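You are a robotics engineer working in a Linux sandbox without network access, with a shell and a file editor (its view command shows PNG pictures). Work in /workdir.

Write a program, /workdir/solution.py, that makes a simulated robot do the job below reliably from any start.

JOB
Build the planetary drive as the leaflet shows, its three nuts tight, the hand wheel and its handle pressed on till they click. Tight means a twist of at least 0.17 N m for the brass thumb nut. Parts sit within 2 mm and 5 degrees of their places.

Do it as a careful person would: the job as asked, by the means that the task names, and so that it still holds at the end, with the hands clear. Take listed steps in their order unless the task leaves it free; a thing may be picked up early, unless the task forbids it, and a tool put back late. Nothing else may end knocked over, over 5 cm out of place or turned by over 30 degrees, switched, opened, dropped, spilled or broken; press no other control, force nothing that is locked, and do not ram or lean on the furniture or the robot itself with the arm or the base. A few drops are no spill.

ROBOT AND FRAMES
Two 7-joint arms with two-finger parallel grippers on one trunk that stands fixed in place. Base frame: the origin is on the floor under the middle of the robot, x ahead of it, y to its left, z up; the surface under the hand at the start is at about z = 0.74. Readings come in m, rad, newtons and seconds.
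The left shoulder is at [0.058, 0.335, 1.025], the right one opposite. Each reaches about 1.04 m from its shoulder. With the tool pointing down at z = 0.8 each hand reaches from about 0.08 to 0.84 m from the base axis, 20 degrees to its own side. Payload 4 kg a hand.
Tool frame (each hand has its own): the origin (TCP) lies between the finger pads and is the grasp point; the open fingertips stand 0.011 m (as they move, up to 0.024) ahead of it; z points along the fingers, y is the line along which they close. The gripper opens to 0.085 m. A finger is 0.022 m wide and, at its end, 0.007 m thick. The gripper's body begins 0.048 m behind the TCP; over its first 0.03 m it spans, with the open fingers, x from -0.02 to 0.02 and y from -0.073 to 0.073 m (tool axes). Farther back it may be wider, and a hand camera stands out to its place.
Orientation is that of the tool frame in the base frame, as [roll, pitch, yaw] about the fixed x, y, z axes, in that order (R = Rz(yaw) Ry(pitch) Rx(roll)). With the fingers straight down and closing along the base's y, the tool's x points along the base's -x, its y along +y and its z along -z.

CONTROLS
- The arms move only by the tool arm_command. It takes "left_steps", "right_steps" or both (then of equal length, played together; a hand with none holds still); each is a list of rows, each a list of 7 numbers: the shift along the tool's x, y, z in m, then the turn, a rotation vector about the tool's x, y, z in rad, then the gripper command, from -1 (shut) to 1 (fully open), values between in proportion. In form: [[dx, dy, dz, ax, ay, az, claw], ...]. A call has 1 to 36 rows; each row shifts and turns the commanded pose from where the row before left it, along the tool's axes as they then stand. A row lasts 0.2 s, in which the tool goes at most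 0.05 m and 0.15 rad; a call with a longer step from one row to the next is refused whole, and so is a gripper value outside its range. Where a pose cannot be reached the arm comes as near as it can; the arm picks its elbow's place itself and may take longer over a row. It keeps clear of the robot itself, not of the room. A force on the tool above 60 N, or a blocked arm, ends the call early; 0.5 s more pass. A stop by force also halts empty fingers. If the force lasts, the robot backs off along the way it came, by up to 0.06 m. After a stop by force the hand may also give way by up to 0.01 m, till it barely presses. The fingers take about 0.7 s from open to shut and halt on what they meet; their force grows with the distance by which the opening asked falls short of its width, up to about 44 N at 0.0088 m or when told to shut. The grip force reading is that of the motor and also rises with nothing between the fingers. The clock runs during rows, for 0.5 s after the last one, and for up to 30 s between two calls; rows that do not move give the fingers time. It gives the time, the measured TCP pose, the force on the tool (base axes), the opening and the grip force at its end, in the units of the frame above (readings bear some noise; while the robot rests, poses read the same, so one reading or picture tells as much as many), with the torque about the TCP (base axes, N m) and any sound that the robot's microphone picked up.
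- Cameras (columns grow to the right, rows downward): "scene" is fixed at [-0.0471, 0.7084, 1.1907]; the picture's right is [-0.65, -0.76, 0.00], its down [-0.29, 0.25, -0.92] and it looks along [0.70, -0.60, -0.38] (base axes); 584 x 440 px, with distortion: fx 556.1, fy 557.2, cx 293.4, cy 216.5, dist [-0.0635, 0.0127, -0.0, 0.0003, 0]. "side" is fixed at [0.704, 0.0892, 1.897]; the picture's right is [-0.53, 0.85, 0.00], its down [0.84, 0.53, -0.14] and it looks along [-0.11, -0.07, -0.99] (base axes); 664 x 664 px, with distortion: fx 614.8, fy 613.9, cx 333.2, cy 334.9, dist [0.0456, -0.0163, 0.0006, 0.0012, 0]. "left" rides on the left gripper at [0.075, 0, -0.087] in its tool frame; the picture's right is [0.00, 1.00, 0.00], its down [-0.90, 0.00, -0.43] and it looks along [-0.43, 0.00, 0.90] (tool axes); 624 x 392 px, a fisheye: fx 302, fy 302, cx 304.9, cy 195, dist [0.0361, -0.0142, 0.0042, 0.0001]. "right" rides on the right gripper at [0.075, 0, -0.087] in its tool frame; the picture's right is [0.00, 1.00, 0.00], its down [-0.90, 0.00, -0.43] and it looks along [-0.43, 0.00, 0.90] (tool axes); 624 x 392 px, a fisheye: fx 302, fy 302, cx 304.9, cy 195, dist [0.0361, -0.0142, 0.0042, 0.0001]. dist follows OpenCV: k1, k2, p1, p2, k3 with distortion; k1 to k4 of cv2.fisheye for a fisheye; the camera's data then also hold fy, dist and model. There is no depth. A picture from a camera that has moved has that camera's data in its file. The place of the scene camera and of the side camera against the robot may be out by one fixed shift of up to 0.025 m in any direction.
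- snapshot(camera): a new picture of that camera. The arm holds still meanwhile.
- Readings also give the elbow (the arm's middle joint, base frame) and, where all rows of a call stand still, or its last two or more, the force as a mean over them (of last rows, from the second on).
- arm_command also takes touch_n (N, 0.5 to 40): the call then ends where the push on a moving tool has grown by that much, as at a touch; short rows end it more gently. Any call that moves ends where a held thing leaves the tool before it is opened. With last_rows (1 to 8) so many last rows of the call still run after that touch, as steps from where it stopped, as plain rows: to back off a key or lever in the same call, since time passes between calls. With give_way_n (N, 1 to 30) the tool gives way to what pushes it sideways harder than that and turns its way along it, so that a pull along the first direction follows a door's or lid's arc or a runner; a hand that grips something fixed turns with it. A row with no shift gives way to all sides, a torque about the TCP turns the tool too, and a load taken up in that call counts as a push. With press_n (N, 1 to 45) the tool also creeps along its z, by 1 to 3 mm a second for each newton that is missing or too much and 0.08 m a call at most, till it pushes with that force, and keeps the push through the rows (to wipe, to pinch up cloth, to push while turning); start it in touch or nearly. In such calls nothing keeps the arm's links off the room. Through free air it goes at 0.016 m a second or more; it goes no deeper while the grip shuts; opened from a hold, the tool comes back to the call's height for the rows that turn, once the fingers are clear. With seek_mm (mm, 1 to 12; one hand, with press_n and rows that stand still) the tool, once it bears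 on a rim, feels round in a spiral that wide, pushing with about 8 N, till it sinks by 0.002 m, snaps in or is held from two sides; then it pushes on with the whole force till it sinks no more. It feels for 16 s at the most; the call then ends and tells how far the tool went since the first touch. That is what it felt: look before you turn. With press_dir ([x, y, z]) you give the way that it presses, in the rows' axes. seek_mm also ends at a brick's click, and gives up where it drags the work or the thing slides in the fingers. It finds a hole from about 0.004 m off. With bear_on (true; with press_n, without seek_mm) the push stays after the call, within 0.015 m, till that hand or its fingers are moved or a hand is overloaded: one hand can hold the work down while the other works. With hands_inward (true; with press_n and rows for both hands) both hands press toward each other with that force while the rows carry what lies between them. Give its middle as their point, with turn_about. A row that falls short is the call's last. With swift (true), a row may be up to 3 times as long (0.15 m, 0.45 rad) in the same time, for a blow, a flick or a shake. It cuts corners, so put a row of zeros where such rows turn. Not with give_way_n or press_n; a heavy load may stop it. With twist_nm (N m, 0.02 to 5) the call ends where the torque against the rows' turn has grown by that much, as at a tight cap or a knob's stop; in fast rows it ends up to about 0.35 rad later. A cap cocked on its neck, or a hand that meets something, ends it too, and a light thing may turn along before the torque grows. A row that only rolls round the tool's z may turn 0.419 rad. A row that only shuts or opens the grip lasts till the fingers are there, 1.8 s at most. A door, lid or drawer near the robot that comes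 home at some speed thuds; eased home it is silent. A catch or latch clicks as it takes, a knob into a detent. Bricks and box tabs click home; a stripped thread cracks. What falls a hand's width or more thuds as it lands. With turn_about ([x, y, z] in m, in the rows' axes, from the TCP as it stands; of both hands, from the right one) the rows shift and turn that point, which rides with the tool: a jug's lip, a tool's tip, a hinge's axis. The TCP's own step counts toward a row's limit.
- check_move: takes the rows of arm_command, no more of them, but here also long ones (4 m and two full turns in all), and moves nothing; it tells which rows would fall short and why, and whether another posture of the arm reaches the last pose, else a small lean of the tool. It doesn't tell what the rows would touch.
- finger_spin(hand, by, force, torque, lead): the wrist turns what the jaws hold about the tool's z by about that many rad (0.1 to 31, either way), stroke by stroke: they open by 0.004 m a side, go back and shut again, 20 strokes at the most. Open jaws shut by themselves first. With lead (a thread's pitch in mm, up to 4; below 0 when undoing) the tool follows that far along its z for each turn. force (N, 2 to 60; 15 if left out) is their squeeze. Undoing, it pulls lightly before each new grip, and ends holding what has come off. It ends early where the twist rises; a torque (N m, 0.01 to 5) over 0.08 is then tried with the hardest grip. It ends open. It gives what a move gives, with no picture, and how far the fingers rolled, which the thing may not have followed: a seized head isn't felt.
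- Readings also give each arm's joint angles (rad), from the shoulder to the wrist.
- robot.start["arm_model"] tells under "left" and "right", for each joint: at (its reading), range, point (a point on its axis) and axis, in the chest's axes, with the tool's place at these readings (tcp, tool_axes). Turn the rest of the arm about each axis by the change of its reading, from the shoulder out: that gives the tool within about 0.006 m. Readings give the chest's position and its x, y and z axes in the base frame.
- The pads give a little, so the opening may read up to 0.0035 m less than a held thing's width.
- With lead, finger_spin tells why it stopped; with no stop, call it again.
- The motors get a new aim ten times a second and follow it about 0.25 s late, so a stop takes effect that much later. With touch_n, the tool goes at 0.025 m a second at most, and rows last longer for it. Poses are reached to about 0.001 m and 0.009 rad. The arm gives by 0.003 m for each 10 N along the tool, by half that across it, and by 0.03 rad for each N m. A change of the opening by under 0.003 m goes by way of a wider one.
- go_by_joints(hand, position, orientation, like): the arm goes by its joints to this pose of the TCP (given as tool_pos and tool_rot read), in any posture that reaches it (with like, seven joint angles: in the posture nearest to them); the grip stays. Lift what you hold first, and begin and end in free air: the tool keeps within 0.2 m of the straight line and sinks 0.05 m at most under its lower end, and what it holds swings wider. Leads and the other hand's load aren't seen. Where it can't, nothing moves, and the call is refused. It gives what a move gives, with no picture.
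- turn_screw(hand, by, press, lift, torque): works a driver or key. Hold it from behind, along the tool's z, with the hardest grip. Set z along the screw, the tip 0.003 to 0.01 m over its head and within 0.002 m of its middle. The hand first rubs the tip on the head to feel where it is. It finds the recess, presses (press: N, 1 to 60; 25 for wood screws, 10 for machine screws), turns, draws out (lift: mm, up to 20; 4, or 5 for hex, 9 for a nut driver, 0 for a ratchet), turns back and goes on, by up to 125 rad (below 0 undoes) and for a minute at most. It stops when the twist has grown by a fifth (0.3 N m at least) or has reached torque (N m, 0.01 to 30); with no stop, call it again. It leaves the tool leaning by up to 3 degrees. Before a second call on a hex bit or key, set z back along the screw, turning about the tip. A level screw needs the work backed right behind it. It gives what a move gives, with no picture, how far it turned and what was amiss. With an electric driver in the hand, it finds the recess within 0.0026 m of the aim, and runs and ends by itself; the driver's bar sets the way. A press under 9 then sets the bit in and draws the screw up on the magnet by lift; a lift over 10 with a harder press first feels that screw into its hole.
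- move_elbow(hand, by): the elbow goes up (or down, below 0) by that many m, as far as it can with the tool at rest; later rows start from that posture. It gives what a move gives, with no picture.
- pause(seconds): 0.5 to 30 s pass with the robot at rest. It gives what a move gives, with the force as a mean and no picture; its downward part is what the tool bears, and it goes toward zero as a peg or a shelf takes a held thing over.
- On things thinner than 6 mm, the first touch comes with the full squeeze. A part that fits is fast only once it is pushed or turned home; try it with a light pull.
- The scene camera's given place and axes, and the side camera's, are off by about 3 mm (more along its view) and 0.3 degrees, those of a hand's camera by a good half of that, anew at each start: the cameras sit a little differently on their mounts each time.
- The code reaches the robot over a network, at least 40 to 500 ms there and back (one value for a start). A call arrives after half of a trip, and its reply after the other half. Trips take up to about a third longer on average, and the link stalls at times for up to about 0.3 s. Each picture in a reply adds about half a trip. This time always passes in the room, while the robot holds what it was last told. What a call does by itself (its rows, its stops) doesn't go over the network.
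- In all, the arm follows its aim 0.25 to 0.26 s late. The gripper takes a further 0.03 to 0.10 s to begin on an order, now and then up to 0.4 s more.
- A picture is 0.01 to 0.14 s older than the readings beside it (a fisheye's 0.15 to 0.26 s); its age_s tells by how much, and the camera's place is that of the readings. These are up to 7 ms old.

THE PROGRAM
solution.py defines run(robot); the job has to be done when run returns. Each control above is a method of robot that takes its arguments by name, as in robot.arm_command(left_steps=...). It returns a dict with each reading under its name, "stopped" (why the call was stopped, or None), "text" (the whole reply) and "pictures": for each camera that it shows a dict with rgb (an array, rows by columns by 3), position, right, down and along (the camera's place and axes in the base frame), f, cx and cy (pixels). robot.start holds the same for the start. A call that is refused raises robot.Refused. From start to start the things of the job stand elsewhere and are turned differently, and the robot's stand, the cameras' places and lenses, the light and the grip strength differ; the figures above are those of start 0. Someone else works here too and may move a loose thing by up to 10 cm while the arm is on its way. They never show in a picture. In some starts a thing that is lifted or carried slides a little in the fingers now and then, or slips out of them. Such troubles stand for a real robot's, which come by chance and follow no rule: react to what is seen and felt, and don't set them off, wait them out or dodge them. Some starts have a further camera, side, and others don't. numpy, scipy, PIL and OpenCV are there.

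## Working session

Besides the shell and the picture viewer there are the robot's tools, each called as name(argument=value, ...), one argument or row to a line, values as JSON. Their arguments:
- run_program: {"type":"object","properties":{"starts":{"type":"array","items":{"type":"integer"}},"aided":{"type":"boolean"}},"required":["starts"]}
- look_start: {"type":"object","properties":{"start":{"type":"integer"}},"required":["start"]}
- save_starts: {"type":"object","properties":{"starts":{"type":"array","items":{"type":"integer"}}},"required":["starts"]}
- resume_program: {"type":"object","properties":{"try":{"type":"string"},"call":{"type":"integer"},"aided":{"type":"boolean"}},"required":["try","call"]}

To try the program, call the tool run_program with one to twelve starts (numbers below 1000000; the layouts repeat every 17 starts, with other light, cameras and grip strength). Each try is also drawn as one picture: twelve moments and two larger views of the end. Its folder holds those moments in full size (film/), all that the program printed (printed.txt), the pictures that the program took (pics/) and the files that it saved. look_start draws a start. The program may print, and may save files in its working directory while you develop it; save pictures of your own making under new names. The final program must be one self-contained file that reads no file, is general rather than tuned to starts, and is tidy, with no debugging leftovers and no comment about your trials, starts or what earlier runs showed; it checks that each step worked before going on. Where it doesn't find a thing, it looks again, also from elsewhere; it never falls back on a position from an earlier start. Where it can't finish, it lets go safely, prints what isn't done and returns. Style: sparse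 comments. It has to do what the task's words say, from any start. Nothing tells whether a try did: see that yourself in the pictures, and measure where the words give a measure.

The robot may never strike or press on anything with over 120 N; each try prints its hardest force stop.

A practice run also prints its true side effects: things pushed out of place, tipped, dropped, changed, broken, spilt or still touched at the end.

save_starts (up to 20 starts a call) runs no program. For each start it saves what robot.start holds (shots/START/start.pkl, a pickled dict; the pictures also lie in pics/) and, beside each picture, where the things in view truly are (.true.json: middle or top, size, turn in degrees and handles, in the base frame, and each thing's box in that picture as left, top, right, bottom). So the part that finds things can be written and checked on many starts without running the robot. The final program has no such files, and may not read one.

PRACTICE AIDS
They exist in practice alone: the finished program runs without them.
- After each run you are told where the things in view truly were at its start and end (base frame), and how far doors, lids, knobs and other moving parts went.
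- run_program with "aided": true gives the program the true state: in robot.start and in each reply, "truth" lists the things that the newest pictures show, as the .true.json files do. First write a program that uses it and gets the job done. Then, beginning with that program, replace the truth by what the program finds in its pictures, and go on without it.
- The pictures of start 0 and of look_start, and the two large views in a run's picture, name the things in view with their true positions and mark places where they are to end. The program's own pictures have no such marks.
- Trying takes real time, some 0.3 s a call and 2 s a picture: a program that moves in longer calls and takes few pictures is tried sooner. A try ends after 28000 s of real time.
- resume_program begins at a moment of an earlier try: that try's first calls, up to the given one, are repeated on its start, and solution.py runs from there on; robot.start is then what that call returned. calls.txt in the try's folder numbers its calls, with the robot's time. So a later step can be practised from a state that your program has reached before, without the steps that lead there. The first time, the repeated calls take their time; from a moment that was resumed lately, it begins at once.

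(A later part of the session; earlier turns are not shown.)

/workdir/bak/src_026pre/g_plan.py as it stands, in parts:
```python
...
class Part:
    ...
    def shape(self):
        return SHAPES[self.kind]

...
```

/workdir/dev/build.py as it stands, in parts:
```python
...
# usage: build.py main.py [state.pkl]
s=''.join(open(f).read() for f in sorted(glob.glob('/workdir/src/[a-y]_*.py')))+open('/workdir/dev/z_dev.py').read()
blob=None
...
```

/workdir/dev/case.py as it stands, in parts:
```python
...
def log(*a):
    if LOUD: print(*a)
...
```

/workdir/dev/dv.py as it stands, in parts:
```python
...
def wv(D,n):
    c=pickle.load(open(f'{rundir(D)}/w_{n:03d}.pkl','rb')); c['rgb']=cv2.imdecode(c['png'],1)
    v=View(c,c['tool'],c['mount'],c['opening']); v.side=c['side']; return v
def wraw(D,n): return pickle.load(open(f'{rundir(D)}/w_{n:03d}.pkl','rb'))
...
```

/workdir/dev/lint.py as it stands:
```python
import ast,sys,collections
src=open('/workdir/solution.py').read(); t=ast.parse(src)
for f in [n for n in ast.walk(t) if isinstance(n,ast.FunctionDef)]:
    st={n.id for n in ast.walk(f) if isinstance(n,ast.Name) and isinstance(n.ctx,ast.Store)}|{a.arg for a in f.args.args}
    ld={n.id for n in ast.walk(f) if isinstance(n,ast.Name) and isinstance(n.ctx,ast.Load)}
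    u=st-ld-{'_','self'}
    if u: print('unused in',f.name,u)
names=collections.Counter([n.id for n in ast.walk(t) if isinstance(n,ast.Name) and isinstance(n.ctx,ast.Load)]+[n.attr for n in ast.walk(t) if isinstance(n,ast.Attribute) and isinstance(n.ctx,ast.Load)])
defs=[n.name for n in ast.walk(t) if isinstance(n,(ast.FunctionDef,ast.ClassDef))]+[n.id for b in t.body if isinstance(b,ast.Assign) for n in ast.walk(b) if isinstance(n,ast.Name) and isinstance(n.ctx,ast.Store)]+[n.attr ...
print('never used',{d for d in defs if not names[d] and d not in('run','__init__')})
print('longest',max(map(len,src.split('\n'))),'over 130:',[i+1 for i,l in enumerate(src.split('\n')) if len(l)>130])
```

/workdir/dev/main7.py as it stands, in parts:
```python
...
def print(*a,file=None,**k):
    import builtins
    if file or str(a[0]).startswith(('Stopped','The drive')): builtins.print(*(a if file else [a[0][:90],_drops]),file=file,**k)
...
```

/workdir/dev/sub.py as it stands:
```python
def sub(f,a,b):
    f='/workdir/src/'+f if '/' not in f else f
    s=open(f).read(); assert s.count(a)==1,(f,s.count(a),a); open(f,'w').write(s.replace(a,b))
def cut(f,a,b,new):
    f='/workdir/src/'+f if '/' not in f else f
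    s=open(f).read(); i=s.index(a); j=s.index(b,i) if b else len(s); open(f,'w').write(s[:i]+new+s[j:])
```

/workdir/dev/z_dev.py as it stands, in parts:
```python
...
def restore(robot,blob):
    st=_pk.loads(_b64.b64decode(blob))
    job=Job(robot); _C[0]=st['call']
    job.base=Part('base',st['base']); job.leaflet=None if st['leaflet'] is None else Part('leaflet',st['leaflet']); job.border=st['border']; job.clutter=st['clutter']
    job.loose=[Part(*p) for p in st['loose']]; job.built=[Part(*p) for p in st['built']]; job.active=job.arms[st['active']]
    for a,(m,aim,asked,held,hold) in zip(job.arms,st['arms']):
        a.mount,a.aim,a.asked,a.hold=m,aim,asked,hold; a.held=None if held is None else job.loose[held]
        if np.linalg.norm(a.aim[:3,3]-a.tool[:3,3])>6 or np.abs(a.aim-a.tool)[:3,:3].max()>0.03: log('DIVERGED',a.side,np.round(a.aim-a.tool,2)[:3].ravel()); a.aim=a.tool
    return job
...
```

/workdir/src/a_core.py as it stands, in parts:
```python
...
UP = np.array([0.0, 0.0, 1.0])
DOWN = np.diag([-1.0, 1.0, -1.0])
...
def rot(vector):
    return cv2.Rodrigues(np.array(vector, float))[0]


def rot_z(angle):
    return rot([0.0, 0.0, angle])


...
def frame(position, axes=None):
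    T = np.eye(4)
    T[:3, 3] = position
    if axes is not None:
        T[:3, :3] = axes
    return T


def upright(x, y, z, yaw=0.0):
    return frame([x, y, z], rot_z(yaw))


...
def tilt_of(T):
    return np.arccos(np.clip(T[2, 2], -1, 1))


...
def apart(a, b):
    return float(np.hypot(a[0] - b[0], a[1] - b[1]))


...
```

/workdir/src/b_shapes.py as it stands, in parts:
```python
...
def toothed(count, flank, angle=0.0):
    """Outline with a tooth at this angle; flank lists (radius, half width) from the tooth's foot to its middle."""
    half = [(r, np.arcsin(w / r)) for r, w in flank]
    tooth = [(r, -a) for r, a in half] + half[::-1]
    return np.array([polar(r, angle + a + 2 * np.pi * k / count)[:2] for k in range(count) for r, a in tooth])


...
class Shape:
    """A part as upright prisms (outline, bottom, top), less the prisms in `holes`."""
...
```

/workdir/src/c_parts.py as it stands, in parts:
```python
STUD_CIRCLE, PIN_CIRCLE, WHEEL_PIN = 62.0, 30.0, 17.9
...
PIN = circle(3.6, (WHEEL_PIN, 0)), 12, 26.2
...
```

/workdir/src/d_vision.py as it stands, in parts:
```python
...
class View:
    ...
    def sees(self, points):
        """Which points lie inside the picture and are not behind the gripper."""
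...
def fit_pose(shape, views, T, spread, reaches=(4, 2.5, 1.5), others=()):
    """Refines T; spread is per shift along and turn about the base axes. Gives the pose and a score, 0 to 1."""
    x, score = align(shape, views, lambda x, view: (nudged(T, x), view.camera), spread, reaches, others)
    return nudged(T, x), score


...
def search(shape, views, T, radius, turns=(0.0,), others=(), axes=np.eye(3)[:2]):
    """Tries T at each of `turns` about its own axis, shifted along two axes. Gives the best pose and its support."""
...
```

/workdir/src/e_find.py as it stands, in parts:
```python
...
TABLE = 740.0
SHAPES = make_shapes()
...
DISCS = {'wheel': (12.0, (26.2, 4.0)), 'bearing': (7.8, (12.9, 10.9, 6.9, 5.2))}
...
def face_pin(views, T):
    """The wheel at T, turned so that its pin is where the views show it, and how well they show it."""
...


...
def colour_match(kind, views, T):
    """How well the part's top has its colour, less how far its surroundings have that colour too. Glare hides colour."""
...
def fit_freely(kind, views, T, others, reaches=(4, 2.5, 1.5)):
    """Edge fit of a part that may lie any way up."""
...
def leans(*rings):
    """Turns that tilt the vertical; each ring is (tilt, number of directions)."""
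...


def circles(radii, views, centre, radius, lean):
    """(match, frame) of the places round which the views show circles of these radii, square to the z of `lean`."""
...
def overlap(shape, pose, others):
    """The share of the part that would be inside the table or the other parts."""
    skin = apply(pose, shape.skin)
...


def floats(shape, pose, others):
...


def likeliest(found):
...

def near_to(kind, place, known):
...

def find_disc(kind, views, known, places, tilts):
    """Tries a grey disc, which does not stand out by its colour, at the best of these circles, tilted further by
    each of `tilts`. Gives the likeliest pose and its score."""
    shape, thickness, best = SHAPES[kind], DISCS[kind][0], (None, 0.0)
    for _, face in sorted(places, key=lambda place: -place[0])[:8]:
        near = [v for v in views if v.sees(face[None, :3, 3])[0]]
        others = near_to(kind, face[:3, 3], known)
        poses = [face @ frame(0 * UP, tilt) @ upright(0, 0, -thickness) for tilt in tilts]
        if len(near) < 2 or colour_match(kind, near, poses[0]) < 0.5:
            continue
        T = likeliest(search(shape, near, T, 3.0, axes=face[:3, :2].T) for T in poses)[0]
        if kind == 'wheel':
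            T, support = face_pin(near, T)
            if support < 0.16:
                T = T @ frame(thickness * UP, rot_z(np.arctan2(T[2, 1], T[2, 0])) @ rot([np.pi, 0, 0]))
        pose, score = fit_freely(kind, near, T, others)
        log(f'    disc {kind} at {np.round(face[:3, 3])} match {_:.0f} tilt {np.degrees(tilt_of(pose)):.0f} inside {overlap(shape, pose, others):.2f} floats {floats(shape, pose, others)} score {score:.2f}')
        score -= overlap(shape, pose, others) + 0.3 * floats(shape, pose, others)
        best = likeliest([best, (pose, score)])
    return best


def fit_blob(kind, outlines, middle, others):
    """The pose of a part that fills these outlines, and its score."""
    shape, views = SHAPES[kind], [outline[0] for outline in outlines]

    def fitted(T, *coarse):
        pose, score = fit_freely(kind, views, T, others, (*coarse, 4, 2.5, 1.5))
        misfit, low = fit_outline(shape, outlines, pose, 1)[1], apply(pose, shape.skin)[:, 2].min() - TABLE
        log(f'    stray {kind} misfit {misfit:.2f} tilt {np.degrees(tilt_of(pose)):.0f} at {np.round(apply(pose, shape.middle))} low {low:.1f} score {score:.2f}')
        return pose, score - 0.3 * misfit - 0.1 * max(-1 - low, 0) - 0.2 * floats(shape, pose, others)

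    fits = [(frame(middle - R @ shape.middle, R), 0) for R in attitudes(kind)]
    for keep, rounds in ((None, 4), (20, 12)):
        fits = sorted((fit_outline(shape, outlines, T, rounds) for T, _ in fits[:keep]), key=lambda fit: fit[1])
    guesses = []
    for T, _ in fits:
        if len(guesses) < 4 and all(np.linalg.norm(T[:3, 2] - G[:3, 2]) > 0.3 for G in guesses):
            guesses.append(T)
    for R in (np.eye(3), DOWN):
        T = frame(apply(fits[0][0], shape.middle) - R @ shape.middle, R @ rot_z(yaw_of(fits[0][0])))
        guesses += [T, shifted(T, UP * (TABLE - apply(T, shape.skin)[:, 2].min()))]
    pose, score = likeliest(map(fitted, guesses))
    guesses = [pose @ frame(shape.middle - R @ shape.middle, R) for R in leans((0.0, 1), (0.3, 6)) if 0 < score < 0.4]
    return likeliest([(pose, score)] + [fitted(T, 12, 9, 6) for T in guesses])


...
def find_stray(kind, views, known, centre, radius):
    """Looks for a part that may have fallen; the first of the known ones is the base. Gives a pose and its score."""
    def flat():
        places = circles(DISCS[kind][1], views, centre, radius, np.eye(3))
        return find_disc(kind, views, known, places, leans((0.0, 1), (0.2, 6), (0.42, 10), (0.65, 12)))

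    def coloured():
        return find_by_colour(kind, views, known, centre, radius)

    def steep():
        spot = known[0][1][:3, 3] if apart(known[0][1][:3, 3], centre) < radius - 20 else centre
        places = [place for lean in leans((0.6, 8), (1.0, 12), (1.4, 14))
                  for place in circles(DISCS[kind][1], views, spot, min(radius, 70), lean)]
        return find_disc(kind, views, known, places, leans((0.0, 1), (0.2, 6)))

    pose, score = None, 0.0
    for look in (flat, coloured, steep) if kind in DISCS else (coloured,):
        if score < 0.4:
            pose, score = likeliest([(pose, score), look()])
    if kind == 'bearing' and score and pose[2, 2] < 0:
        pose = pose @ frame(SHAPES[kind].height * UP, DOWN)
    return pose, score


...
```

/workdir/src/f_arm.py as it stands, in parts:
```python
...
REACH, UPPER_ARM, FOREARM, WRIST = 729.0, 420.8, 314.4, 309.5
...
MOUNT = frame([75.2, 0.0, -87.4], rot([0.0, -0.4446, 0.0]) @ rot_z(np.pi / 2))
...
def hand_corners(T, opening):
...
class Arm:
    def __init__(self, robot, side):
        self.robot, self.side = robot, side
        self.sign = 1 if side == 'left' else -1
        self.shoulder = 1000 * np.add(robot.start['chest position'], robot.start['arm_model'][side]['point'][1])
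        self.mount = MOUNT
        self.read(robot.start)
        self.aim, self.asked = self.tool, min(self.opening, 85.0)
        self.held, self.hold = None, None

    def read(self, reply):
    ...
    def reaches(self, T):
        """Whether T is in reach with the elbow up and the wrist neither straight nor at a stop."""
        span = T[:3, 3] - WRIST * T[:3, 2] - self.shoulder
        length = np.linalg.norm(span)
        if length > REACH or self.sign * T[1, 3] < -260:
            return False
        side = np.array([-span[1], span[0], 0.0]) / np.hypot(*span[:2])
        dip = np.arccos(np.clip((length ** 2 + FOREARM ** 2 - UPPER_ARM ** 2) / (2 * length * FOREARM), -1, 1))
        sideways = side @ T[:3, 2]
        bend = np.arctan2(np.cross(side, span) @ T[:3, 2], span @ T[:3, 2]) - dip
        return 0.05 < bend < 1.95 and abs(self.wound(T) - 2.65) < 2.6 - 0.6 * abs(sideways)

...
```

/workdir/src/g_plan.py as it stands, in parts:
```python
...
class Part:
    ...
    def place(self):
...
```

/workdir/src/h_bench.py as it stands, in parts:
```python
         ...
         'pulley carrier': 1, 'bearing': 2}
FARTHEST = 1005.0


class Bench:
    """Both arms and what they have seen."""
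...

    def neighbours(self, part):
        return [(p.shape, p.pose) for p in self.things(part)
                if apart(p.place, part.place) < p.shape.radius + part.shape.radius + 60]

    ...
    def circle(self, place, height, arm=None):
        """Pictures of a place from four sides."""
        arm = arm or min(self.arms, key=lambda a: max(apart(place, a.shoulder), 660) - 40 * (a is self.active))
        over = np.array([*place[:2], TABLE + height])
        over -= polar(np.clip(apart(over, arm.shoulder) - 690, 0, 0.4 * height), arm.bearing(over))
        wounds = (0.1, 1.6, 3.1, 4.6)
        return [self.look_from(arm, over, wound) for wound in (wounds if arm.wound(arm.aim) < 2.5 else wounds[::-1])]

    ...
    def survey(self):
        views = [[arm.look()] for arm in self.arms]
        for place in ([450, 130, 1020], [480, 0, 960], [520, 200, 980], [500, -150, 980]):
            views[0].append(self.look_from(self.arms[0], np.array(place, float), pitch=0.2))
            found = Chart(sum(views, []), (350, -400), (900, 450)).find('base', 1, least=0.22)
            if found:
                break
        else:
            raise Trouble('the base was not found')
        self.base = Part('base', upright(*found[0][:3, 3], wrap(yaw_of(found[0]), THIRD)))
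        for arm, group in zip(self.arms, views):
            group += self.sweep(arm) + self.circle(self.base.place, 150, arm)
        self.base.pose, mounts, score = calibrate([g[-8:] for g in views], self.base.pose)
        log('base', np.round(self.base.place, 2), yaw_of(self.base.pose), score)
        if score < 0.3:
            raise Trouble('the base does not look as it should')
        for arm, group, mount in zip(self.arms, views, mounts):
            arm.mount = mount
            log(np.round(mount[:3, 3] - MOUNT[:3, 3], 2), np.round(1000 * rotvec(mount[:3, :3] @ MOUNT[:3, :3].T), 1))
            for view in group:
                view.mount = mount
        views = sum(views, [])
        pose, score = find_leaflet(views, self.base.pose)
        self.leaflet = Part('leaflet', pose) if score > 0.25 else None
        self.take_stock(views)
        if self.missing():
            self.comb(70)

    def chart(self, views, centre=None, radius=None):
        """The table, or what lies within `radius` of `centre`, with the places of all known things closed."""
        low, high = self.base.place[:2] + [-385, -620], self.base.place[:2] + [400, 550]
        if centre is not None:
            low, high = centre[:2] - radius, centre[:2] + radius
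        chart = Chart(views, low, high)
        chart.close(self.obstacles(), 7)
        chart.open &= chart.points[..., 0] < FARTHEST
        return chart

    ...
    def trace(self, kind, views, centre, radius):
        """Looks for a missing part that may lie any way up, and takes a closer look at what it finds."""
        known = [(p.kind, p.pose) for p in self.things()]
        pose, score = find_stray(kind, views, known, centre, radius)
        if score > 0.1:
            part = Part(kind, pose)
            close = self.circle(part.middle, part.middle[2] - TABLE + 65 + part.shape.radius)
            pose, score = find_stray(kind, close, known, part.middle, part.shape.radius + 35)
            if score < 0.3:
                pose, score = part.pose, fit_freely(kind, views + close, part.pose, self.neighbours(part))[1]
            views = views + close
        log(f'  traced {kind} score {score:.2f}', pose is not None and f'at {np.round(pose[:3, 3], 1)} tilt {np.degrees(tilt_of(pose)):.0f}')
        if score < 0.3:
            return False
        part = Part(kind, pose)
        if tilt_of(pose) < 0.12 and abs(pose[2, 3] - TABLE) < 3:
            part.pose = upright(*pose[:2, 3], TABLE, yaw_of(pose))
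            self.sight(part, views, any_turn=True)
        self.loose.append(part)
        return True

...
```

```bash
cd /workdir; cat dev/sub.py; sed -n 1,12p src/c_parts.py; sed -n 36,60p src/c_parts.py; grep -n "def nudged" -A5 src/a_core.py; grep -n "def finger_boxes" -A10 src/*.py; cat dev/main7.py; cat dev/fake.py | head -50
```

```text
def sub(f,a,b):
    f='/workdir/src/'+f if '/' not in f else f
    s=open(f).read(); assert s.count(a)==1,(f,s.count(a),a); open(f,'w').write(s.replace(a,b))
def cut(f,a,b,new):
    f='/workdir/src/'+f if '/' not in f else f
    s=open(f).read(); i=s.index(a); j=s.index(b,i) if b else len(s); open(f,'w').write(s[:i]+new+s[j:])
STUD_CIRCLE, PIN_CIRCLE, WHEEL_PIN = 62.0, 30.0, 17.9
SPOKES = (0.0, THIRD, 2 * THIRD)
GEAR = toothed(12, [(12.0, 1.9), (14.0, 1.7), (15.6, 0.9), (17.0, 0.3)])
PIN = circle(3.6, (WHEEL_PIN, 0)), 12, 26.2


def carrier(plate):
    solids = [(circle(13), plate - 4.8, plate), (circle(4.7), plate, plate + 13.5)]
    for a in SPOKES:
        at = polar(PIN_CIRCLE, a)
        solids += [(bar(0, PIN_CIRCLE, 8, a), plate - 4.8, plate), (circle(8, at), plate - 4.8, plate),
                   (circle(3.9, at), plate, plate + 16.5)]
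    ring_gaps = toothed(36, [(43.3, 3.25), (47.7, 2.9)], np.pi / 36)
    return {
        'base': Shape([(circle(73.9), 0, 7.8), (circle(7), 7.8, 9), (circle(4.5), 9, 16.3)]
                      + [(circle(8.85, s), 7.8, 30.4) for s in studs] + [(circle(2.8, s), 30.4, 94) for s in studs],
                      lines=[(circle(4, -s), 7.8) for s in studs], spacing=1.5),
        'bearing': Shape([(circle(12.9), 0, 7.8)], [(circle(5.2), 0, 7.8)], [(circle(10.9), 7.8), (circle(6.9), 7.8)]),
        'pulley carrier': Shape([(circle(19.7), 0, 14)] + carrier(18.8), [(circle(13.4), 0, 6.5)]),
        'ring': Shape([(circle(55), 0, 10)] + [(circle(8.9, s), 0, 24.6) for s in studs],
                      [(ring_gaps, 0, 10)] + [(circle(3.35, s), 0, 24.6) for s in studs], spacing=1.3),
        'planet': Shape([(GEAR, 0.4, 10), (circle(7.75), 10, 18)], [(circle(4.25), 0.4, 18)]),
        'sun carrier': Shape([(GEAR, 0.4, 10), (circle(10), 10, 20.2)] + carrier(25)),
        'sun': Shape([(GEAR, 0.4, 10), (circle(9.8), 10, 24.3), (circle(4.8), 24.3, 41.2), (circle(3.9), 41.2, 49.6)]),
        'bridge': Shape([(circle(18.75), 0, 6.9)] + [(bar(0, STUD_CIRCLE, 6.85, a), 0, 6.9) for a in SPOKES]
                        + [(bar(20.4, 43.3, 4.7, a), 6.9, 12.7) for a in SPOKES]
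                        + [(circle(9.85, s), 0, 6.9) for s in studs],
                        [(circle(13.7), 2.5, 6.9), (circle(6.7), 0, 2.5)] + [(circle(3.7, s), 0, 6.9) for s in studs],
                        spacing=1.3),
        'nut': Shape([(circle(8), 0, 5), (circle(11.5), 5, 14.7)], [(circle(3.55), 0, 14.7)]),
        'wheel': Shape([(toothed(18, [(25.0, 3.5), (25.7, 2.3), (27.0, 1.2)], 0.04), 0, 12), PIN], [(circle(4.1), 0, 12)]),
        'pin': Shape([PIN]),
        'handle': Shape([(circle(7.9), 0, 18), (circle(9.3), 18, 23.8)]),
        'leaflet': Sheet(),
    }


45:def nudged(T, d):
46-    return frame(T[:3, 3] + d[:3], rot(d[3:6]) @ T[:3, :3])
47-
48-
49-def inverse(T):
50-    return frame(-T[:3, :3].T @ T[:3, 3], T[:3, :3].T)
src/a_core.py:82:def finger_boxes(opening):
src/a_core.py-83-    """The fingers, their links and the palm as boxes (low corner, high corner) in the tool frame."""
src/a_core.py-84-    w, tip = opening / 2, fingertip(opening)
src/a_core.py-85-    half = np.array([[[-11, w, tip - 38], [11, w + 7.5, tip]],
src/a_core.py-86-                     [[-7.5, w + 7, tip - 40], [7.5, w + 14, tip - 4]],
src/a_core.py-87-                     [[-19.5, w, -80], [19.5, w + 16, tip - 33]],
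src/a_core.py-88-                     [[-14, w + 16, -80], [14, w + 37, tip - 37]],
src/a_core.py-89-                     [[-14, w, -100], [14, min(w + 50, 78), tip - 55]],
src/a_core.py-90-                     [[-14, w, -100], [14, min(w + 62, 78), tip - 70]],
src/a_core.py-91-                     [[-19.5, 0.6 * w, -80], [19.5, w, tip - 45]],
src/a_core.py-92-                     [[-20, 0, -100], [20, 45, -47]]])

_bring=Job.bring; _seen=set(); _rng=[None]; _drops=[]
def _bring2(self,arm,goal,rise):
    rng=_rng[0]; k=len(self.built); part=arm.held
    if k not in _seen and rng.random()<PROB.get(part.kind,PROB['other']) and k>=FIRST:
        _seen.add(k)
        T=arm.leaned(shifted(goal, UP * (rise + 10)) @ inverse(arm.hold))
        path=route(arm,T,self.obstacles(part)); R=rng.uniform(apart(goal[:3,3],self.base.place)+4,REACH_OUT+0.7*part.shape.radius)
        n=next((i for i,P in enumerate(path) if apart((P@arm.hold)[:3,3],self.base.place)<R),len(path)-1)
        rows=arm.rows(path[:n+1],150)
        if len(rows)>8: arm.send(rows[:-8]); rows=rows[-8:]
        rows[-1][6]=(part.width+10)/42.5-1
        arm.asked=part.width+10; arm.send(rows+[arm.row()]*3)
        log('DROP',part.kind,np.round((arm.tool@arm.hold)[:3,3]-self.base.place)); _drops.append(k)
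        self.loose.remove(part); arm.held=None
        raise Trouble('provoked')
    _seen.add(k)
    return _bring(self,arm,goal,rise)
Job.bring=_bring2
_run=run; _init=Job.__init__; _advance=Job.advance
def _init2(self,robot):
    _init(self,robot); _J.append(self); _rng[0]=np.random.default_rng(int(abs(self.arms[0].tool[0,3])*1000)%1000+SEED)
def _advance2(self):
    k=min(self.done,len(self.built)); dump(self,f'{k:02d}'); log('=====',k,self.steps[k].kind)
    if k>=LAST: self.done=len(self.steps); return
    return _advance(self)
Job.__init__=_init2; Job.advance=_advance2
def print(*a,file=None,**k):
    import builtins
    if file or str(a[0]).startswith(('Stopped','The drive')): builtins.print(*(a if file else [a[0][:90],_drops]),file=file,**k)
def run(robot): _run(Spy(robot))
PROB,SEED,FIRST,LAST,REACH_OUT={'planet':0.2,'nut':0.5,'wheel':0.8,'handle':0.8,'bearing':0.6,'other':0.25},1,2,19,45
# offline planner check from state_00.pkl of runs: fake.py RUN ...
exec(open('/workdir/dev/dv.py').read())
for f in sorted(glob.glob('/workdir/src/[f-y]_*.py')): exec(open(f).read())
import time
np.set_printoptions(suppress=True)
def log(*a): pass
class R: pass
def load(D,k=0):
    r=R(); r.start=pickle.load(open(f'/workdir/shots/{int(rundir(D).split("start")[-1])%17}/start.pkl','rb'))
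    job=Job(r); st=state(D,k)
    job.base=Part('base',st['base']); job.leaflet=None if st['leaflet'] is None else Part('leaflet',st['leaflet']); job.border=st['border']; job.clutter=st['clutter']
    job.loose=[Part(*p) for p in st['loose']]; job.built=[Part(*p) for p in st['built']]; job.active=job.arms[st['active']]
    for a,(m,aim,asked,held,hold),sh in zip(job.arms,st['arms'],st['shoulders']): a.mount,a.aim,a.asked,a.shoulder=m,aim,asked,sh
    return job
if __name__=='__main__':
  for D in sys.argv[1:]:
    job=load(D); print(D,np.round(job.base.place),len(job.loose)); line=[]
    for step in job.steps:
        t=time.time(); kind=step.kind; out=''; tg=job.target(step)
        for k in range(3):
            parts=[p for p in job.loose if p.kind==kind]
            cost,ch,part=min([(*job.plan_direct(p,tg),p) for p in parts],key=lambda a:a[0])
            if cost>9:
                c2,ch2,p2=min([(*job.plan_relay(p),p) for p in parts],key=lambda a:a[0])
                if c2+6<cost:
                    arm,H=ch2; g=job.best_spot(arm,H,p2.pose@H,job.free_spots(p2))[1]
                    out+=f' relay{np.degrees(leaning(H)/15):.0f}'; p2.pose=g; job.active=arm; arm.aim=g@H; continue
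            break
        if ch is None: line.append(kind+' FAIL'); job.loose.remove(part); part.pose=step.seat(); job.built.append(part); continue
        arm,H=ch; job.active=arm
        g=tg.best(arm,H,part.pose@H)[1]
        if kind=='planet': out+=f' rad{np.degrees(np.arcsin(min(1,abs(job.inward(g)@(g@H)[:3,0])))):.0f}'
        line.append(f'{kind[:6]} {arm.side[0]} c{cost:.0f} L{np.degrees(leaning(H)/15):.0f} g{clearance(part.pose@H,part.width+SPARE,job.obstacles(part)):.0f}/{clearance(g@H,part.width+6,job.obstacles(part)):.0f}'+out)
        arm.aim=g@H; job.loose.remove(part); part.pose=step.seat(); job.built.append(part)
    print('  '+' | '.join(line))
```

```bash
cd /workdir; cat > /tmp/e.py <<'E'
exec(open('/workdir/dev/sub.py').read())
sub('c_parts.py',"""        'wheel': Shape([(toothed(18, [(25.0, 3.5), (25.7, 2.3), (27.0, 1.2)], 0.04), 0, 12), PIN], [(circle(4.1), 0, 12)]),
        'pin': Shape([PIN]),""","""        'wheel': Shape([DISC, PIN], [(circle(4.1), 0, 12)]),
        'disc': Shape([DISC], [(circle(4.1), 0, 12)]),
        'pin': Shape([PIN]),""")
sub('c_parts.py',"PIN = circle(3.6, (WHEEL_PIN, 0)), 12, 26.2","DISC = toothed(18, [(25.0, 3.5), (25.7, 2.3), (27.0, 1.2)], 0.04), 0, 12\nPIN = circle(3.6, (WHEEL_PIN, 0)), 12, 26.2")
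cut('e_find.py','def find_disc(','def fit_blob(','''def disc_of(kind):
    """The shape of a wheel without its pin, or of a bearing, and the turns at which to try it."""
    return (SHAPES['disc'], np.arange(4) * np.pi / 36) if kind == 'wheel' else (SHAPES[kind], (0.0,))


def on_rim(kind, views, place):
    """(match, frame) of both faces of a disc that stands on its rim near this place."""
    (thickness, radii), shape = DISCS[kind], disc_of(kind)[0]
    middles = [upright(*place[:2], TABLE + radii[0], yaw) @ frame(0 * UP, rot([np.pi / 2, 0, 0]))
               for yaw in np.arange(0, np.pi, 0.1)]
    T, match = likeliest(search(shape, views, T @ upright(0, 0, -thickness / 2), radii[0]) for T in middles)
    return [(match, T @ upright(0, 0, thickness)), (match, T @ frame(0 * UP, DOWN))]


def find_disc(kind, views, known, places, tilts):
    """Tries a grey disc, which does not stand out by its colour, at the best of these circles, tilted further by
    each of `tilts`. Gives the likeliest pose and its score."""
    shape, (disc, turns), thickness, best = SHAPES[kind], disc_of(kind), DISCS[kind][0], (None, 0.0)
    for _, face in sorted(places, key=lambda place: -place[0])[:8]:
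        near = [v for v in views if v.sees(face[None, :3, 3])[0]]
        others = near_to(kind, face[:3, 3], known)
        poses = [face @ frame(0 * UP, tilt) @ upright(0, 0, -thickness) for tilt in tilts]
        if len(near) < 2 or colour_match(kind, near, poses[0]) < 0.5:
            continue
        T = likeliest(search(disc, near, T, 3.0, turns, axes=face[:3, :2].T) for T in poses)[0]
        if kind == 'wheel':
            T, support = face_pin(near, fit_pose(disc, near, T, (2, 2, 2, 0.1, 0.1, 0.1))[0])
            if support < 0.16:
                T = T @ frame(thickness * UP, rot_z(np.arctan2(T[2, 1], T[2, 0])) @ rot([np.pi, 0, 0]))
        pose, score = fit_freely(kind, near, T, others)
        log(f'    disc {kind} at {np.round(face[:3, 3])} match {_:.0f} tilt {np.degrees(tilt_of(pose)):.0f} inside {overlap(shape, pose, others):.2f} floats {floats(shape, pose, others)} score {score:.2f}')
        score -= overlap(shape, pose, others) + 0.3 * floats(shape, pose, others)
        best = likeliest([best, (pose, score)])
    return best


''')
sub('e_find.py',"""    def flat():
        places = circles(DISCS[kind][1], views, centre, radius, np.eye(3))
        return find_disc(kind, views, known, places, leans((0.0, 1), (0.2, 6), (0.42, 10), (0.65, 12)))
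""","""    level = circles(DISCS[kind][1], views, centre, radius, np.eye(3)) if kind in DISCS else []

    def flat():
        return find_disc(kind, views, known, level, leans((0.0, 1), (0.2, 6), (0.42, 10), (0.65, 12)))

    def edgewise():
        spots = sorted(level, key=lambda place: -place[0])[:3]
        return find_disc(kind, views, known, [face for _, T in spots for face in on_rim(kind, views, T[:3, 3])], [np.eye(3)])
""")
sub('e_find.py',"(flat, coloured, steep) if","(flat, edgewise, coloured, steep) if")
E
python /tmp/e.py; cat > /tmp/a.py <<'E'
exec(open('/workdir/dev/case.py').read())
import time
LOUD=False
np.set_printoptions(suppress=True,linewidth=200)
C=[('043_start55',199,(455,80,760),0),('043_start55',207,(455,80,760),0),('043_start52',148,(458,-4,760),0),('036_start119',297,(734,-86,760),0),('043_start52',140,(659,-174,759),0),('043_start52',164,(448,5,752),1),
('043_start55',167,(614,90,849),1),('043_start55',175,(460,107,760),0),('043_start55',191,(444,62,752),1),('043_start58',135,(614,90,849),1)]
for D,n,c,up in C:
    for k in (0,4):
        V=[wv(D,n+k+i) for i in range(4)]
        known=wraw(D,n+k+3)['parts']; known=known[-1:]+known[:-1]
        t=time.time(); T,s=find_stray('wheel',V,known,np.array(c,float),62 if k else 140)
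        print(D[-3:],n+k,up,f'{s:.2f}',T is not None and f'{np.round(T[:3,3],1)} z {np.round(T[:3,2],2)} pin {np.round(T[:3,0],2)} tilt {np.degrees(tilt_of(T)):.0f}',f'{time.time()-t:.0f}s',flush=True)
E
python /tmp/a.py
```

```text
t55 199 0 0.17 [450.9  72.8 770.4] z [ 0.46  0.84 -0.28] pin [ 0.09 -0.36 -0.93] tilt 106 52s
t55 203 0 0.44 [453.8  78.9 766.5] z [ 0.5   0.86 -0.  ] pin [ 0.06 -0.03  1.  ] tilt 90 17s
t55 207 0 0.58 [459.9  89.  765.8] z [-0.5  -0.86 -0.  ] pin [ 0.16 -0.09 -0.98] tilt 90 16s
t55 211 0 0.60 [459.9  89.4 766.3] z [-0.5  -0.87 -0.  ] pin [ 0.17 -0.1  -0.98] tilt 90 16s
t52 148 0 0.09 [464.9  -8.9 809.9] z [-0.85  0.52 -0.13] pin [-0.07  0.13  0.99] tilt 97 48s
t52 152 0 0.54 [448.2   2.3 765.7] z [ 0.87 -0.5  -0.  ] pin [0.1  0.17 0.98] tilt 90 16s
119 297 0 0.55 [733.9 -85.8 759.6] z [-0.3  -0.04 -0.95] pin [-0.95  0.02  0.3 ] tilt 162 8s
119 301 0 0.41 [733.9 -85.7 759.7] z [-0.32 -0.06 -0.95] pin [-0.95  0.02  0.32] tilt 161 51s
t52 140 0 0.30 [ 657.  -170.8  749.1] z [ 0.2  -0.25  0.95] pin [ 0.88 -0.38 -0.28] tilt 18 43s
t52 144 0 0.54 [ 659.1 -174.3  759.2] z [-0.19  0.25 -0.95] pin [-0.47  0.83  0.31] tilt 162 11s
t52 164 1 0.50 [448.3   5.  740.6] z [ 0.   -0.01  1.  ] pin [-0.75  0.66  0.01] tilt 1 9s
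t52 168 1 0.49 [448.3   4.6 739.5] z [-0.  0.  1.] pin [-0.75  0.66 -0.  ] tilt 0 9s
t55 167 1 0.51 [614.1  90.  836.4] z [ 0. -0.  1.] pin [ 0.03 -1.   -0.  ] tilt 0 9s
t55 171 1 0.53 [614.   89.9 836.7] z [ 0.   -0.01  1.  ] pin [ 0.03 -1.   -0.01] tilt 0 6s
t55 175 0 0.55 [460.  107.4 760.2] z [ 0.26  0.2  -0.94] pin [0.85 0.43 0.32] tilt 161 49s
t55 179 0 0.56 [459.9 107.3 759.7] z [ 0.25  0.2  -0.95] pin [0.64 0.7  0.32] tilt 161 11s
t55 191 1 0.47 [443.9  61.9 739.6] z [-0.02 -0.03  1.  ] pin [-0.33 -0.94 -0.03] tilt 2 22s
t55 195 1 0.56 [443.9  61.9 739.9] z [-0. -0.  1.] pin [-0.33 -0.94 -0.  ] tilt 0 7s
t58 135 1 0.50 [614.1  90.2 836.8] z [-0. -0.  1.] pin [-0.05 -1.   -0.  ] tilt 0 8s
t58 139 1 0.52 [614.2  90.1 836.8] z [0.   0.01 1.  ] pin [-0.05 -1.    0.01] tilt 0 4s
```

```bash
cd /workdir; cat > /tmp/a.py <<'E'
exec(open('/workdir/dev/case.py').read())
import time
np.set_printoptions(suppress=True,linewidth=200)
C=[('043_start55',199,(455,80,760),0),('043_start55',207,(455,80,760),0),('043_start52',148,(458,-4,760),0)]
for D,n,c,up in C:
    for k in (0,4):
        V=[wv(D,n+k+i) for i in range(4)]
        level=sorted(circles(DISCS['wheel'][1],V,np.array(c,float),62 if k else 140,np.eye(3)),key=lambda p:-p[0])[:3]
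        for m,S in level:
            out=[]
            for match,face in on_rim('wheel',V,S[:3,3]):
                disc,turns=disc_of('wheel')
                T=search(disc,V,face@upright(0,0,-12),3.0,turns,axes=face[:3,:2].T)[0]
                T,sc=fit_pose(disc,V,T,(2,2,2,.1,.1,.1))
                P,s=face_pin(V,T)
                out.append(f'{match:.2f} fit {sc:.2f} pin {s:.2f} {np.round(P[:3,3])} z {np.round(P[:3,2],1)} x {np.round(P[:3,0],1)}')
            print(D[-3:],n+k,f'{m:.0f}',np.round(S[:3,3]),' | '.join(out),flush=True)
E
python /tmp/a.py
```

```text
t55 199 48 [458.  89. 752.] 0.35 fit 0.58 pin 0.05 [454.  79. 766.] z [0.5 0.9 0. ] x [-0.9  0.5 -0. ] | 0.35 fit 0.58 pin 0.33 [460.  89. 766.] z [-0.5 -0.9 -0. ] x [ 0.2 -0.1 -1. ]
t55 199 32 [461. 102. 746.] 0.36 fit 0.58 pin 0.05 [454.  79. 766.] z [0.5 0.9 0. ] x [-0.9  0.5 -0. ] | 0.36 fit 0.58 pin 0.33 [460.  89. 766.] z [-0.5 -0.9 -0. ] x [ 0.2 -0.1 -1. ]
t55 199 19 [553.  89. 746.] 0.19 fit 0.21 pin 0.00 [548. 119. 763.] z [ 0.9 -0.4  0. ] x [ 0.4  0.9 -0.1] | 0.19 fit 0.22 pin 0.02 [559. 114. 763.] z [-0.9  0.4 -0. ] x [-0.4 -0.9  0.4]
t55 203 40 [461.  88. 746.] 0.31 fit 0.48 pin 0.06 [454.  79. 767.] z [ 0.5  0.9 -0. ] x [-0.9  0.5 -0. ] | 0.31 fit 0.48 pin 0.16 [460.  89. 766.] z [-0.5 -0.9  0. ] x [ 0.9 -0.5 -0.1]
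t55 203 17 [484. 106. 851.] 0.09 fit 0.21 pin 0.04 [460.  90. 766.] z [0.5 0.9 0. ] x [-0.8  0.4  0.5] | 0.09 fit 0.20 pin 0.23 [466. 101. 767.] z [-0.5 -0.9 -0. ] x [-0.8  0.5 -0.5]
t55 203 14 [473. 112. 863.] 0.09 fit 0.20 pin 0.04 [460.  90. 766.] z [0.5 0.9 0. ] x [-0.8  0.4  0.5] | 0.09 fit 0.20 pin 0.23 [466. 100. 767.] z [-0.5 -0.9 -0. ] x [-0.8  0.5 -0.5]
t55 207 47 [456.  88. 752.] 0.34 fit 0.58 pin 0.13 [454.  79. 766.] z [0.5 0.9 0. ] x [ 0.4 -0.2 -0.9] | 0.34 fit 0.58 pin 0.30 [460.  89. 766.] z [-0.5 -0.9 -0. ] x [ 0.2 -0.1 -1. ]
t55 207 32 [461. 101. 746.] 0.32 fit 0.59 pin 0.13 [454.  79. 766.] z [0.5 0.9 0. ] x [ 0.4 -0.2 -0.9] | 0.32 fit 0.59 pin 0.30 [460.  89. 766.] z [-0.5 -0.9 -0. ] x [ 0.2 -0.1 -1. ]
t55 207 17 [553.  89. 746.] 0.17 fit 0.22 pin -0.00 [548. 117. 763.] z [ 0.9 -0.4 -0. ] x [0.4 0.9 0.2] | 0.17 fit 0.23 pin 0.01 [560. 114. 760.] z [-0.9  0.4  0. ] x [-0.4 -0.9  0.3]
t55 211 41 [462.  88. 746.] 0.35 fit 0.60 pin 0.11 [454.  79. 766.] z [0.5 0.9 0. ] x [-0.1  0.1  1. ] | 0.35 fit 0.60 pin 0.28 [460.  89. 766.] z [-0.5 -0.9 -0. ] x [ 0.2 -0.1 -1. ]
t55 211 17 [486. 104. 845.] 0.09 fit 0.13 pin 0.03 [474.  95. 763.] z [ 1.  -0.3  0. ] x [0.2 0.8 0.6] | 0.09 fit 0.13 pin 0.03 [485.  92. 763.] z [-1.   0.3 -0. ] x [-0.3 -0.9  0.2]
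t55 211 14 [431. 104. 857.] 0.20 fit 0.60 pin 0.11 [454.  79. 766.] z [0.5 0.9 0. ] x [-0.1  0.1  1. ] | 0.20 fit 0.60 pin 0.28 [460.  89. 766.] z [-0.5 -0.9 -0. ] x [ 0.2 -0.1 -1. ]
t52 148 26 [458.  -6. 761.] 0.29 fit 0.54 pin 0.28 [448.   2. 767.] z [ 0.9 -0.5 -0. ] x [0.1 0.2 1. ] | 0.29 fit 0.54 pin 0.08 [459.  -4. 767.] z [-0.9  0.5  0. ] x [0.1 0.1 1. ]
t52 148 22 [461.   8. 746.] 0.28 fit 0.55 pin 0.28 [448.   2. 767.] z [ 0.9 -0.5 -0. ] x [0.1 0.2 1. ] | 0.28 fit 0.54 pin 0.08 [459.  -4. 767.] z [-0.9  0.5  0. ] x [0.1 0.1 1. ]
t52 148 21 [553. -10. 746.] 0.17 fit 0.23 pin -0.01 [547.  21. 766.] z [ 0.9 -0.4  0. ] x [ 0.4  0.9 -0.2] | 0.17 fit 0.22 pin 0.05 [558.  15. 766.] z [-0.9  0.4  0. ] x [-0.4 -0.9  0.4]
t52 152 27 [459.  -6. 767.] 0.28 fit 0.54 pin 0.31 [448.   2. 766.] z [ 0.9 -0.5 -0. ] x [0.1 0.2 1. ] | 0.28 fit 0.54 pin 0.05 [459.  -4. 766.] z [-0.9  0.5  0. ] x [0.4 0.7 0.6]
t52 152 16 [488. -24. 863.] 0.07 fit 0.12 pin 0.04 [459. -29. 767.] z [0.3 0.9 0.1] x [-0.9  0.4 -0.2] | 0.07 fit 0.13 pin 0.00 [463. -18. 768.] z [-0.3 -0.9 -0.1] x [ 0.8 -0.3  0.5]
t52 152 14 [426. -15. 863.] 0.11 fit 0.54 pin 0.31 [448.   2. 766.] z [ 0.9 -0.5 -0. ] x [0.1 0.2 1. ] | 0.11 fit 0.54 pin 0.05 [459.  -4. 766.] z [-0.9  0.5  0. ] x [0.4 0.7 0.6]
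```

```bash
cd /workdir; cat > /tmp/a.py <<'E'
exec(open('/workdir/dev/case.py').read())
import time
np.set_printoptions(suppress=True,linewidth=200)
C=[('043_start55',199,(455,80,760),0),('043_start52',148,(458,-4,760),0),('043_start52',140,(659,-174,759),0)]
for D,n,c,up in C:
        V=[wv(D,n+i) for i in range(4)]
        known=wraw(D,n+3)['parts']; print([(k,np.round(T[:3,3])) for k,T in known if apart(T[:3,3],np.array(c))<80]); known=known[-1:]+known[:-1]
        level=sorted(circles(DISCS['wheel'][1],V,np.array(c,float),140,np.eye(3)),key=lambda p:-p[0])[:1]
        if n==140: print(find_disc('wheel',V,known,level,leans((0.0, 1), (0.2, 6), (0.42, 10), (0.65, 12)))[1])
        else: print(find_disc('wheel',V,known,on_rim('wheel',V,level[0][1][:3,3]),[np.eye(3)])[1])
E
python /tmp/a.py
```

```text
[('wheel', array([451.,  75., 767.]))]
    disc wheel at [460.  90. 766.] match 0 tilt 91 inside 0.44 floats False score 0.42
    disc wheel at [454.  79. 766.] match 0 tilt 90 inside 0.43 floats False score 0.56
0.13214470029412156
[('wheel', array([449.,   2., 768.]))]
    disc wheel at [459.  -4. 766.] match 0 tilt 90 inside 0.57 floats False score 0.56
    disc wheel at [448.   3. 766.] match 0 tilt 90 inside 0.55 floats False score 0.42
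0.0
[]
    disc wheel at [ 656. -169.  758.] match 46 tilt 177 inside 0.04 floats False score 0.33
0.2952055344327718
```

```bash
cd /workdir; cat > /tmp/e.py <<'E'
exec(open('/workdir/dev/sub.py').read())
sub('h_bench.py',"FARTHEST = 1005.0\n","FARTHEST = 1005.0\n# This job's part of the table, from the base that is screwed to it. A wall runs along the far edge.\nNEAR_RIGHT, FAR_LEFT = np.array([-385.0, -620.0]), np.array([420.0, 520.0])\n")
sub('h_bench.py',"""    def neighbours(self, part):""","""    def on_table(self, points):
        offset = points[..., :2] - self.base.place[:2]
        return ((offset > NEAR_RIGHT) & (offset < FAR_LEFT - 10)).all(-1) & (points[..., 0] < FARTHEST)

    def neighbours(self, part):""")
sub('h_bench.py',"""        wounds = (0.1, 1.6, 3.1, 4.6)""","""        over[:2] = np.minimum(over[:2], self.base.place[:2] + FAR_LEFT - [110, 60])
        wounds = (0.1, 1.6, 3.1, 4.6)""")
sub('h_bench.py',"""        low, high = self.base.place[:2] + [-385, -620], self.base.place[:2] + [400, 550]""","""        low, high = self.base.place[:2] + NEAR_RIGHT, self.base.place[:2] + FAR_LEFT""")
sub('h_bench.py',"""        chart.open &= chart.points[..., 0] < FARTHEST""","""        chart.open &= self.on_table(chart.points)""")
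sub('h_bench.py',"""        if score > 0.1:
            part = Part(kind, pose)""","""        if score > 0.1 and self.on_table(pose[:3, 3]):
            part = Part(kind, pose)""")
sub('h_bench.py',"""        if score < 0.3:
            return False
        part = Part(kind, pose)""","""        if score < 0.3 or not self.on_table(pose[:3, 3]):
            return False
        part = Part(kind, pose)""")
sub('h_bench.py',"""            arm.mount = mount
""","""            arm.mount, arm.wall = mount, self.base.place[0] + FAR_LEFT[0]
""")
sub('f_arm.py',"        self.mount = MOUNT\n","        self.mount, self.wall = MOUNT, np.inf\n")
sub('f_arm.py',"""        if length > REACH or self.sign * T[1, 3] < -260:
            return False
""","""        if length > REACH or self.sign * T[1, 3] < -260:
            return False
        if T[0, 3] > self.wall - 110 and hand_corners(T, 85)[:, 0].max() > self.wall:
            return False
""")
sub('f_arm.py','"""Whether T is in reach with the elbow up and the wrist neither straight nor at a stop."""','"""Whether T is in reach with the elbow up, the wrist neither straight nor at a stop, and the hand off the wall."""')
sub('/workdir/dev/z_dev.py',"        a.mount,a.aim,a.asked,a.hold=m,aim,asked,hold;","        a.wall=job.base.place[0]+FAR_LEFT[0]; a.mount,a.aim,a.asked,a.hold=m,aim,asked,hold;")
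sub('/workdir/dev/fake.py',"a.mount,a.aim,a.asked,a.shoulder=m,aim,asked,sh","a.mount,a.aim,a.asked,a.shoulder,a.wall=m,aim,asked,sh,job.base.place[0]+FAR_LEFT[0]")
sub('/workdir/dev/fake.py',"None if st['leaflet'] is None else","None if st['leaflet'] is None or np.shape(st['leaflet'])!=(4,4) else")
E
python /tmp/e.py; time python dev/fake.py 039_start146 038_start134 032_start108 039_start143 2>&1 | cut -c1-900
```

```text
039_start146 [615.  90. 740.] 19
  bearin r c0 L0 g30/5 | pulley l c2 L0 g30/14 | ring l c2 L0 g30/4 | planet l c1 L0 g19/1 rad0 | planet l c1 L0 g29/1 rad0 | planet l c1 L0 g30/1 rad0 | sun ca l c1 L3 g30/10 | ring l c0 L0 g30/9 | planet l c1 L0 g30/1 rad0 | planet l c4 L12 g30/1 rad0 | planet r c1 L0 g30/1 relay42 rad0 | sun r c0 L0 g30/11 | bridge l c2 L0 g30/13 | bearin l c0 L0 g20/2 | nut l c4 L12 g30/8 | nut r c2 L0 g30/8 | nut r c0 L0 g30/9 | wheel r c0 L0 g30/7 | handle r c0 L0 g30/9
038_start134 [615. -10. 740.] 19
  bearin r c0 L0 g23/5 | pulley l c2 L0 g30/14 | ring l c2 L0 g30/4 | planet l c1 L0 g30/1 rad0 | planet l c1 L0 g30/1 rad0 | planet l c1 L0 g30/1 rad0 | sun ca r c2 L0 g30/12 | ring l c2 L0 g30/9 | planet r c2 L0 g30/1 rad0 | planet r c3 L6 g19/1 rad15 | planet r c1 L0 g30/1 relay42 rad0 | sun r c0 L0 g30/10 | bridge l c2 L0 g30/13 | bearin l c0 L0 g30/2 | nut l c1 L3 g30/9 | nut r c2 L0 g30/8 | nut r c0 L0 g30/8 | wheel r c1 L0 g23/7 | handle r c3 L9 g29/9
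032_start108 [615. 140. 741.] 19
  bearin r c1 L3 g30/5 | pulley l c2 L0 g30/14 | ring l c2 L0 g30/4 | planet l c0 L0 g30/1 rad0 | planet l c1 L0 g29/1 rad0 | planet r c3 L3 g15/1 rad0 | sun ca r c1 L3 g12/12 | ring l c2 L0 g24/9 | planet l c4 L9 g30/1 rad0 | planet r c2 L0 g30/1 rad0 | planet r c2 L3 g17/1 rad0 | sun r c1 L3 g30/11 | bridge l c2 L0 g30/13 | bearin r c1 L3 g30/3 relay48 | nut l c2 L0 g30/8 | nut l c0 L0 g30/14 | nut l c3 L12 g25/8 | wheel l c1 L0 g12/7 | handle l c0 L0 g30/9
039_start143 [615.  90. 740.] 19
  bearin r c0 L0 g30/5 | pulley l c2 L0 g30/14 | ring l c2 L0 g30/4 | planet l c1 L0 g11/1 rad0 | planet l c1 L0 g30/1 rad0 | planet l c1 L0 g17/1 rad0 | sun ca l c0 L0 g30/11 | ring l c0 L0 g24/9 | planet l c2 L3 g30/1 rad0 | planet l c2 L6 g30/2 rad0 | planet r c6 L12 g30/2 rad0 | sun r c0 L0 g30/11 | bridge l c3 L6 g30/15 | bearin r c0 L0 g30/2 relay36 | nut l c2 L0 g11/8 | nut r c2 L0 g30/8 | nut r c2 L9 g22/11 | wheel r c1 L0 g30/7 | handle r c1 L3 g30/9
real	0m8.193s
user	0m8.280s
sys	0m0.048s
```

```bash
cd /workdir; cat dev/final.py; python dev/final.py; python dev/lint.py; wc -l solution.py; grep -n "log(\|_tb\|where(" solution.py | head; sed -n 1,30p solution.py
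```

```text
import glob,re,ast
s=''.join(open(f).read() for f in sorted(glob.glob('/workdir/src/[a-y]_*.py')))
out=[]
for l in s.split('\n'):
    if l.strip().startswith('log('): continue
    out.append(l)
s='\n'.join(out)
assert not re.search(r'\blog\(|[^.]\bwhere\(|_tb|open\(',s), re.search(r'\blog\(|[^.]\bwhere\(|_tb|open\(',s)
compile(s,'s','exec')
open('/workdir/solution.py','w').write(s); print(len(out),'lines')
2117 lines
unused in hides {'eye'}
unused in edges {'eye'}
never used set()
longest 129 over 130: []
2116 solution.py
696:            outlines.append((view, np.argwhere(own)[:, ::-1], cKDTree(np.argwhere(own | doubtful | hidden)[:, ::-1])))
"""Builds the planetary drive shown on the leaflet. Lengths are in mm, angles in rad."""
from contextlib import suppress
from itertools import product

import cv2
import numpy as np
from scipy.ndimage import grey_closing, label
from scipy.spatial import cKDTree
from scipy.spatial.transform import Rotation

UP = np.array([0.0, 0.0, 1.0])
DOWN = np.diag([-1.0, 1.0, -1.0])
THIRD = 2 * np.pi / 3
TOOTH = 2 * np.pi / 12


def rot(vector):
    return cv2.Rodrigues(np.array(vector, float))[0]


def rot_z(angle):
    return rot([0.0, 0.0, angle])


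def rotvec(matrix):
    return Rotation.from_matrix(matrix).as_rotvec()


def frame(position, axes=None):
    T = np.eye(4)
```

```bash
cd /workdir; (timeout 560 python dev/retrace.py 043_start52 043_start67 043_start58 2>&1 | grep -i "bearing\|wheel" | cut -c1-120) 
```

```text
t52 140 wheel was 0.53 tilt 162: 0.30 off 10.9 tilt 18 52s
t52 148 wheel was 0.48 tilt 90: 0.55 off 12.0 tilt 90 14s
t52 156 wheel was 0.58 tilt 161: 0.58 off 0.8 tilt 161 7s
t67 104 bearing was 0.55 tilt 23: 0.57 off 0.2 tilt 23 5s
t58 83 bearing was 0.73 tilt 24: 0.71 off 0.4 tilt 24 4s
t58 135 wheel was 0.43 tilt 180: 0.50 off 11.9 tilt 0 9s
t58 143 wheel was 0.55 tilt 161: 0.62 off 0.4 tilt 161 9s
```

```bash
cd /workdir; cp solution.py bak/final_044.py; cp -r src bak/src_044
```

```text
(no output)
```

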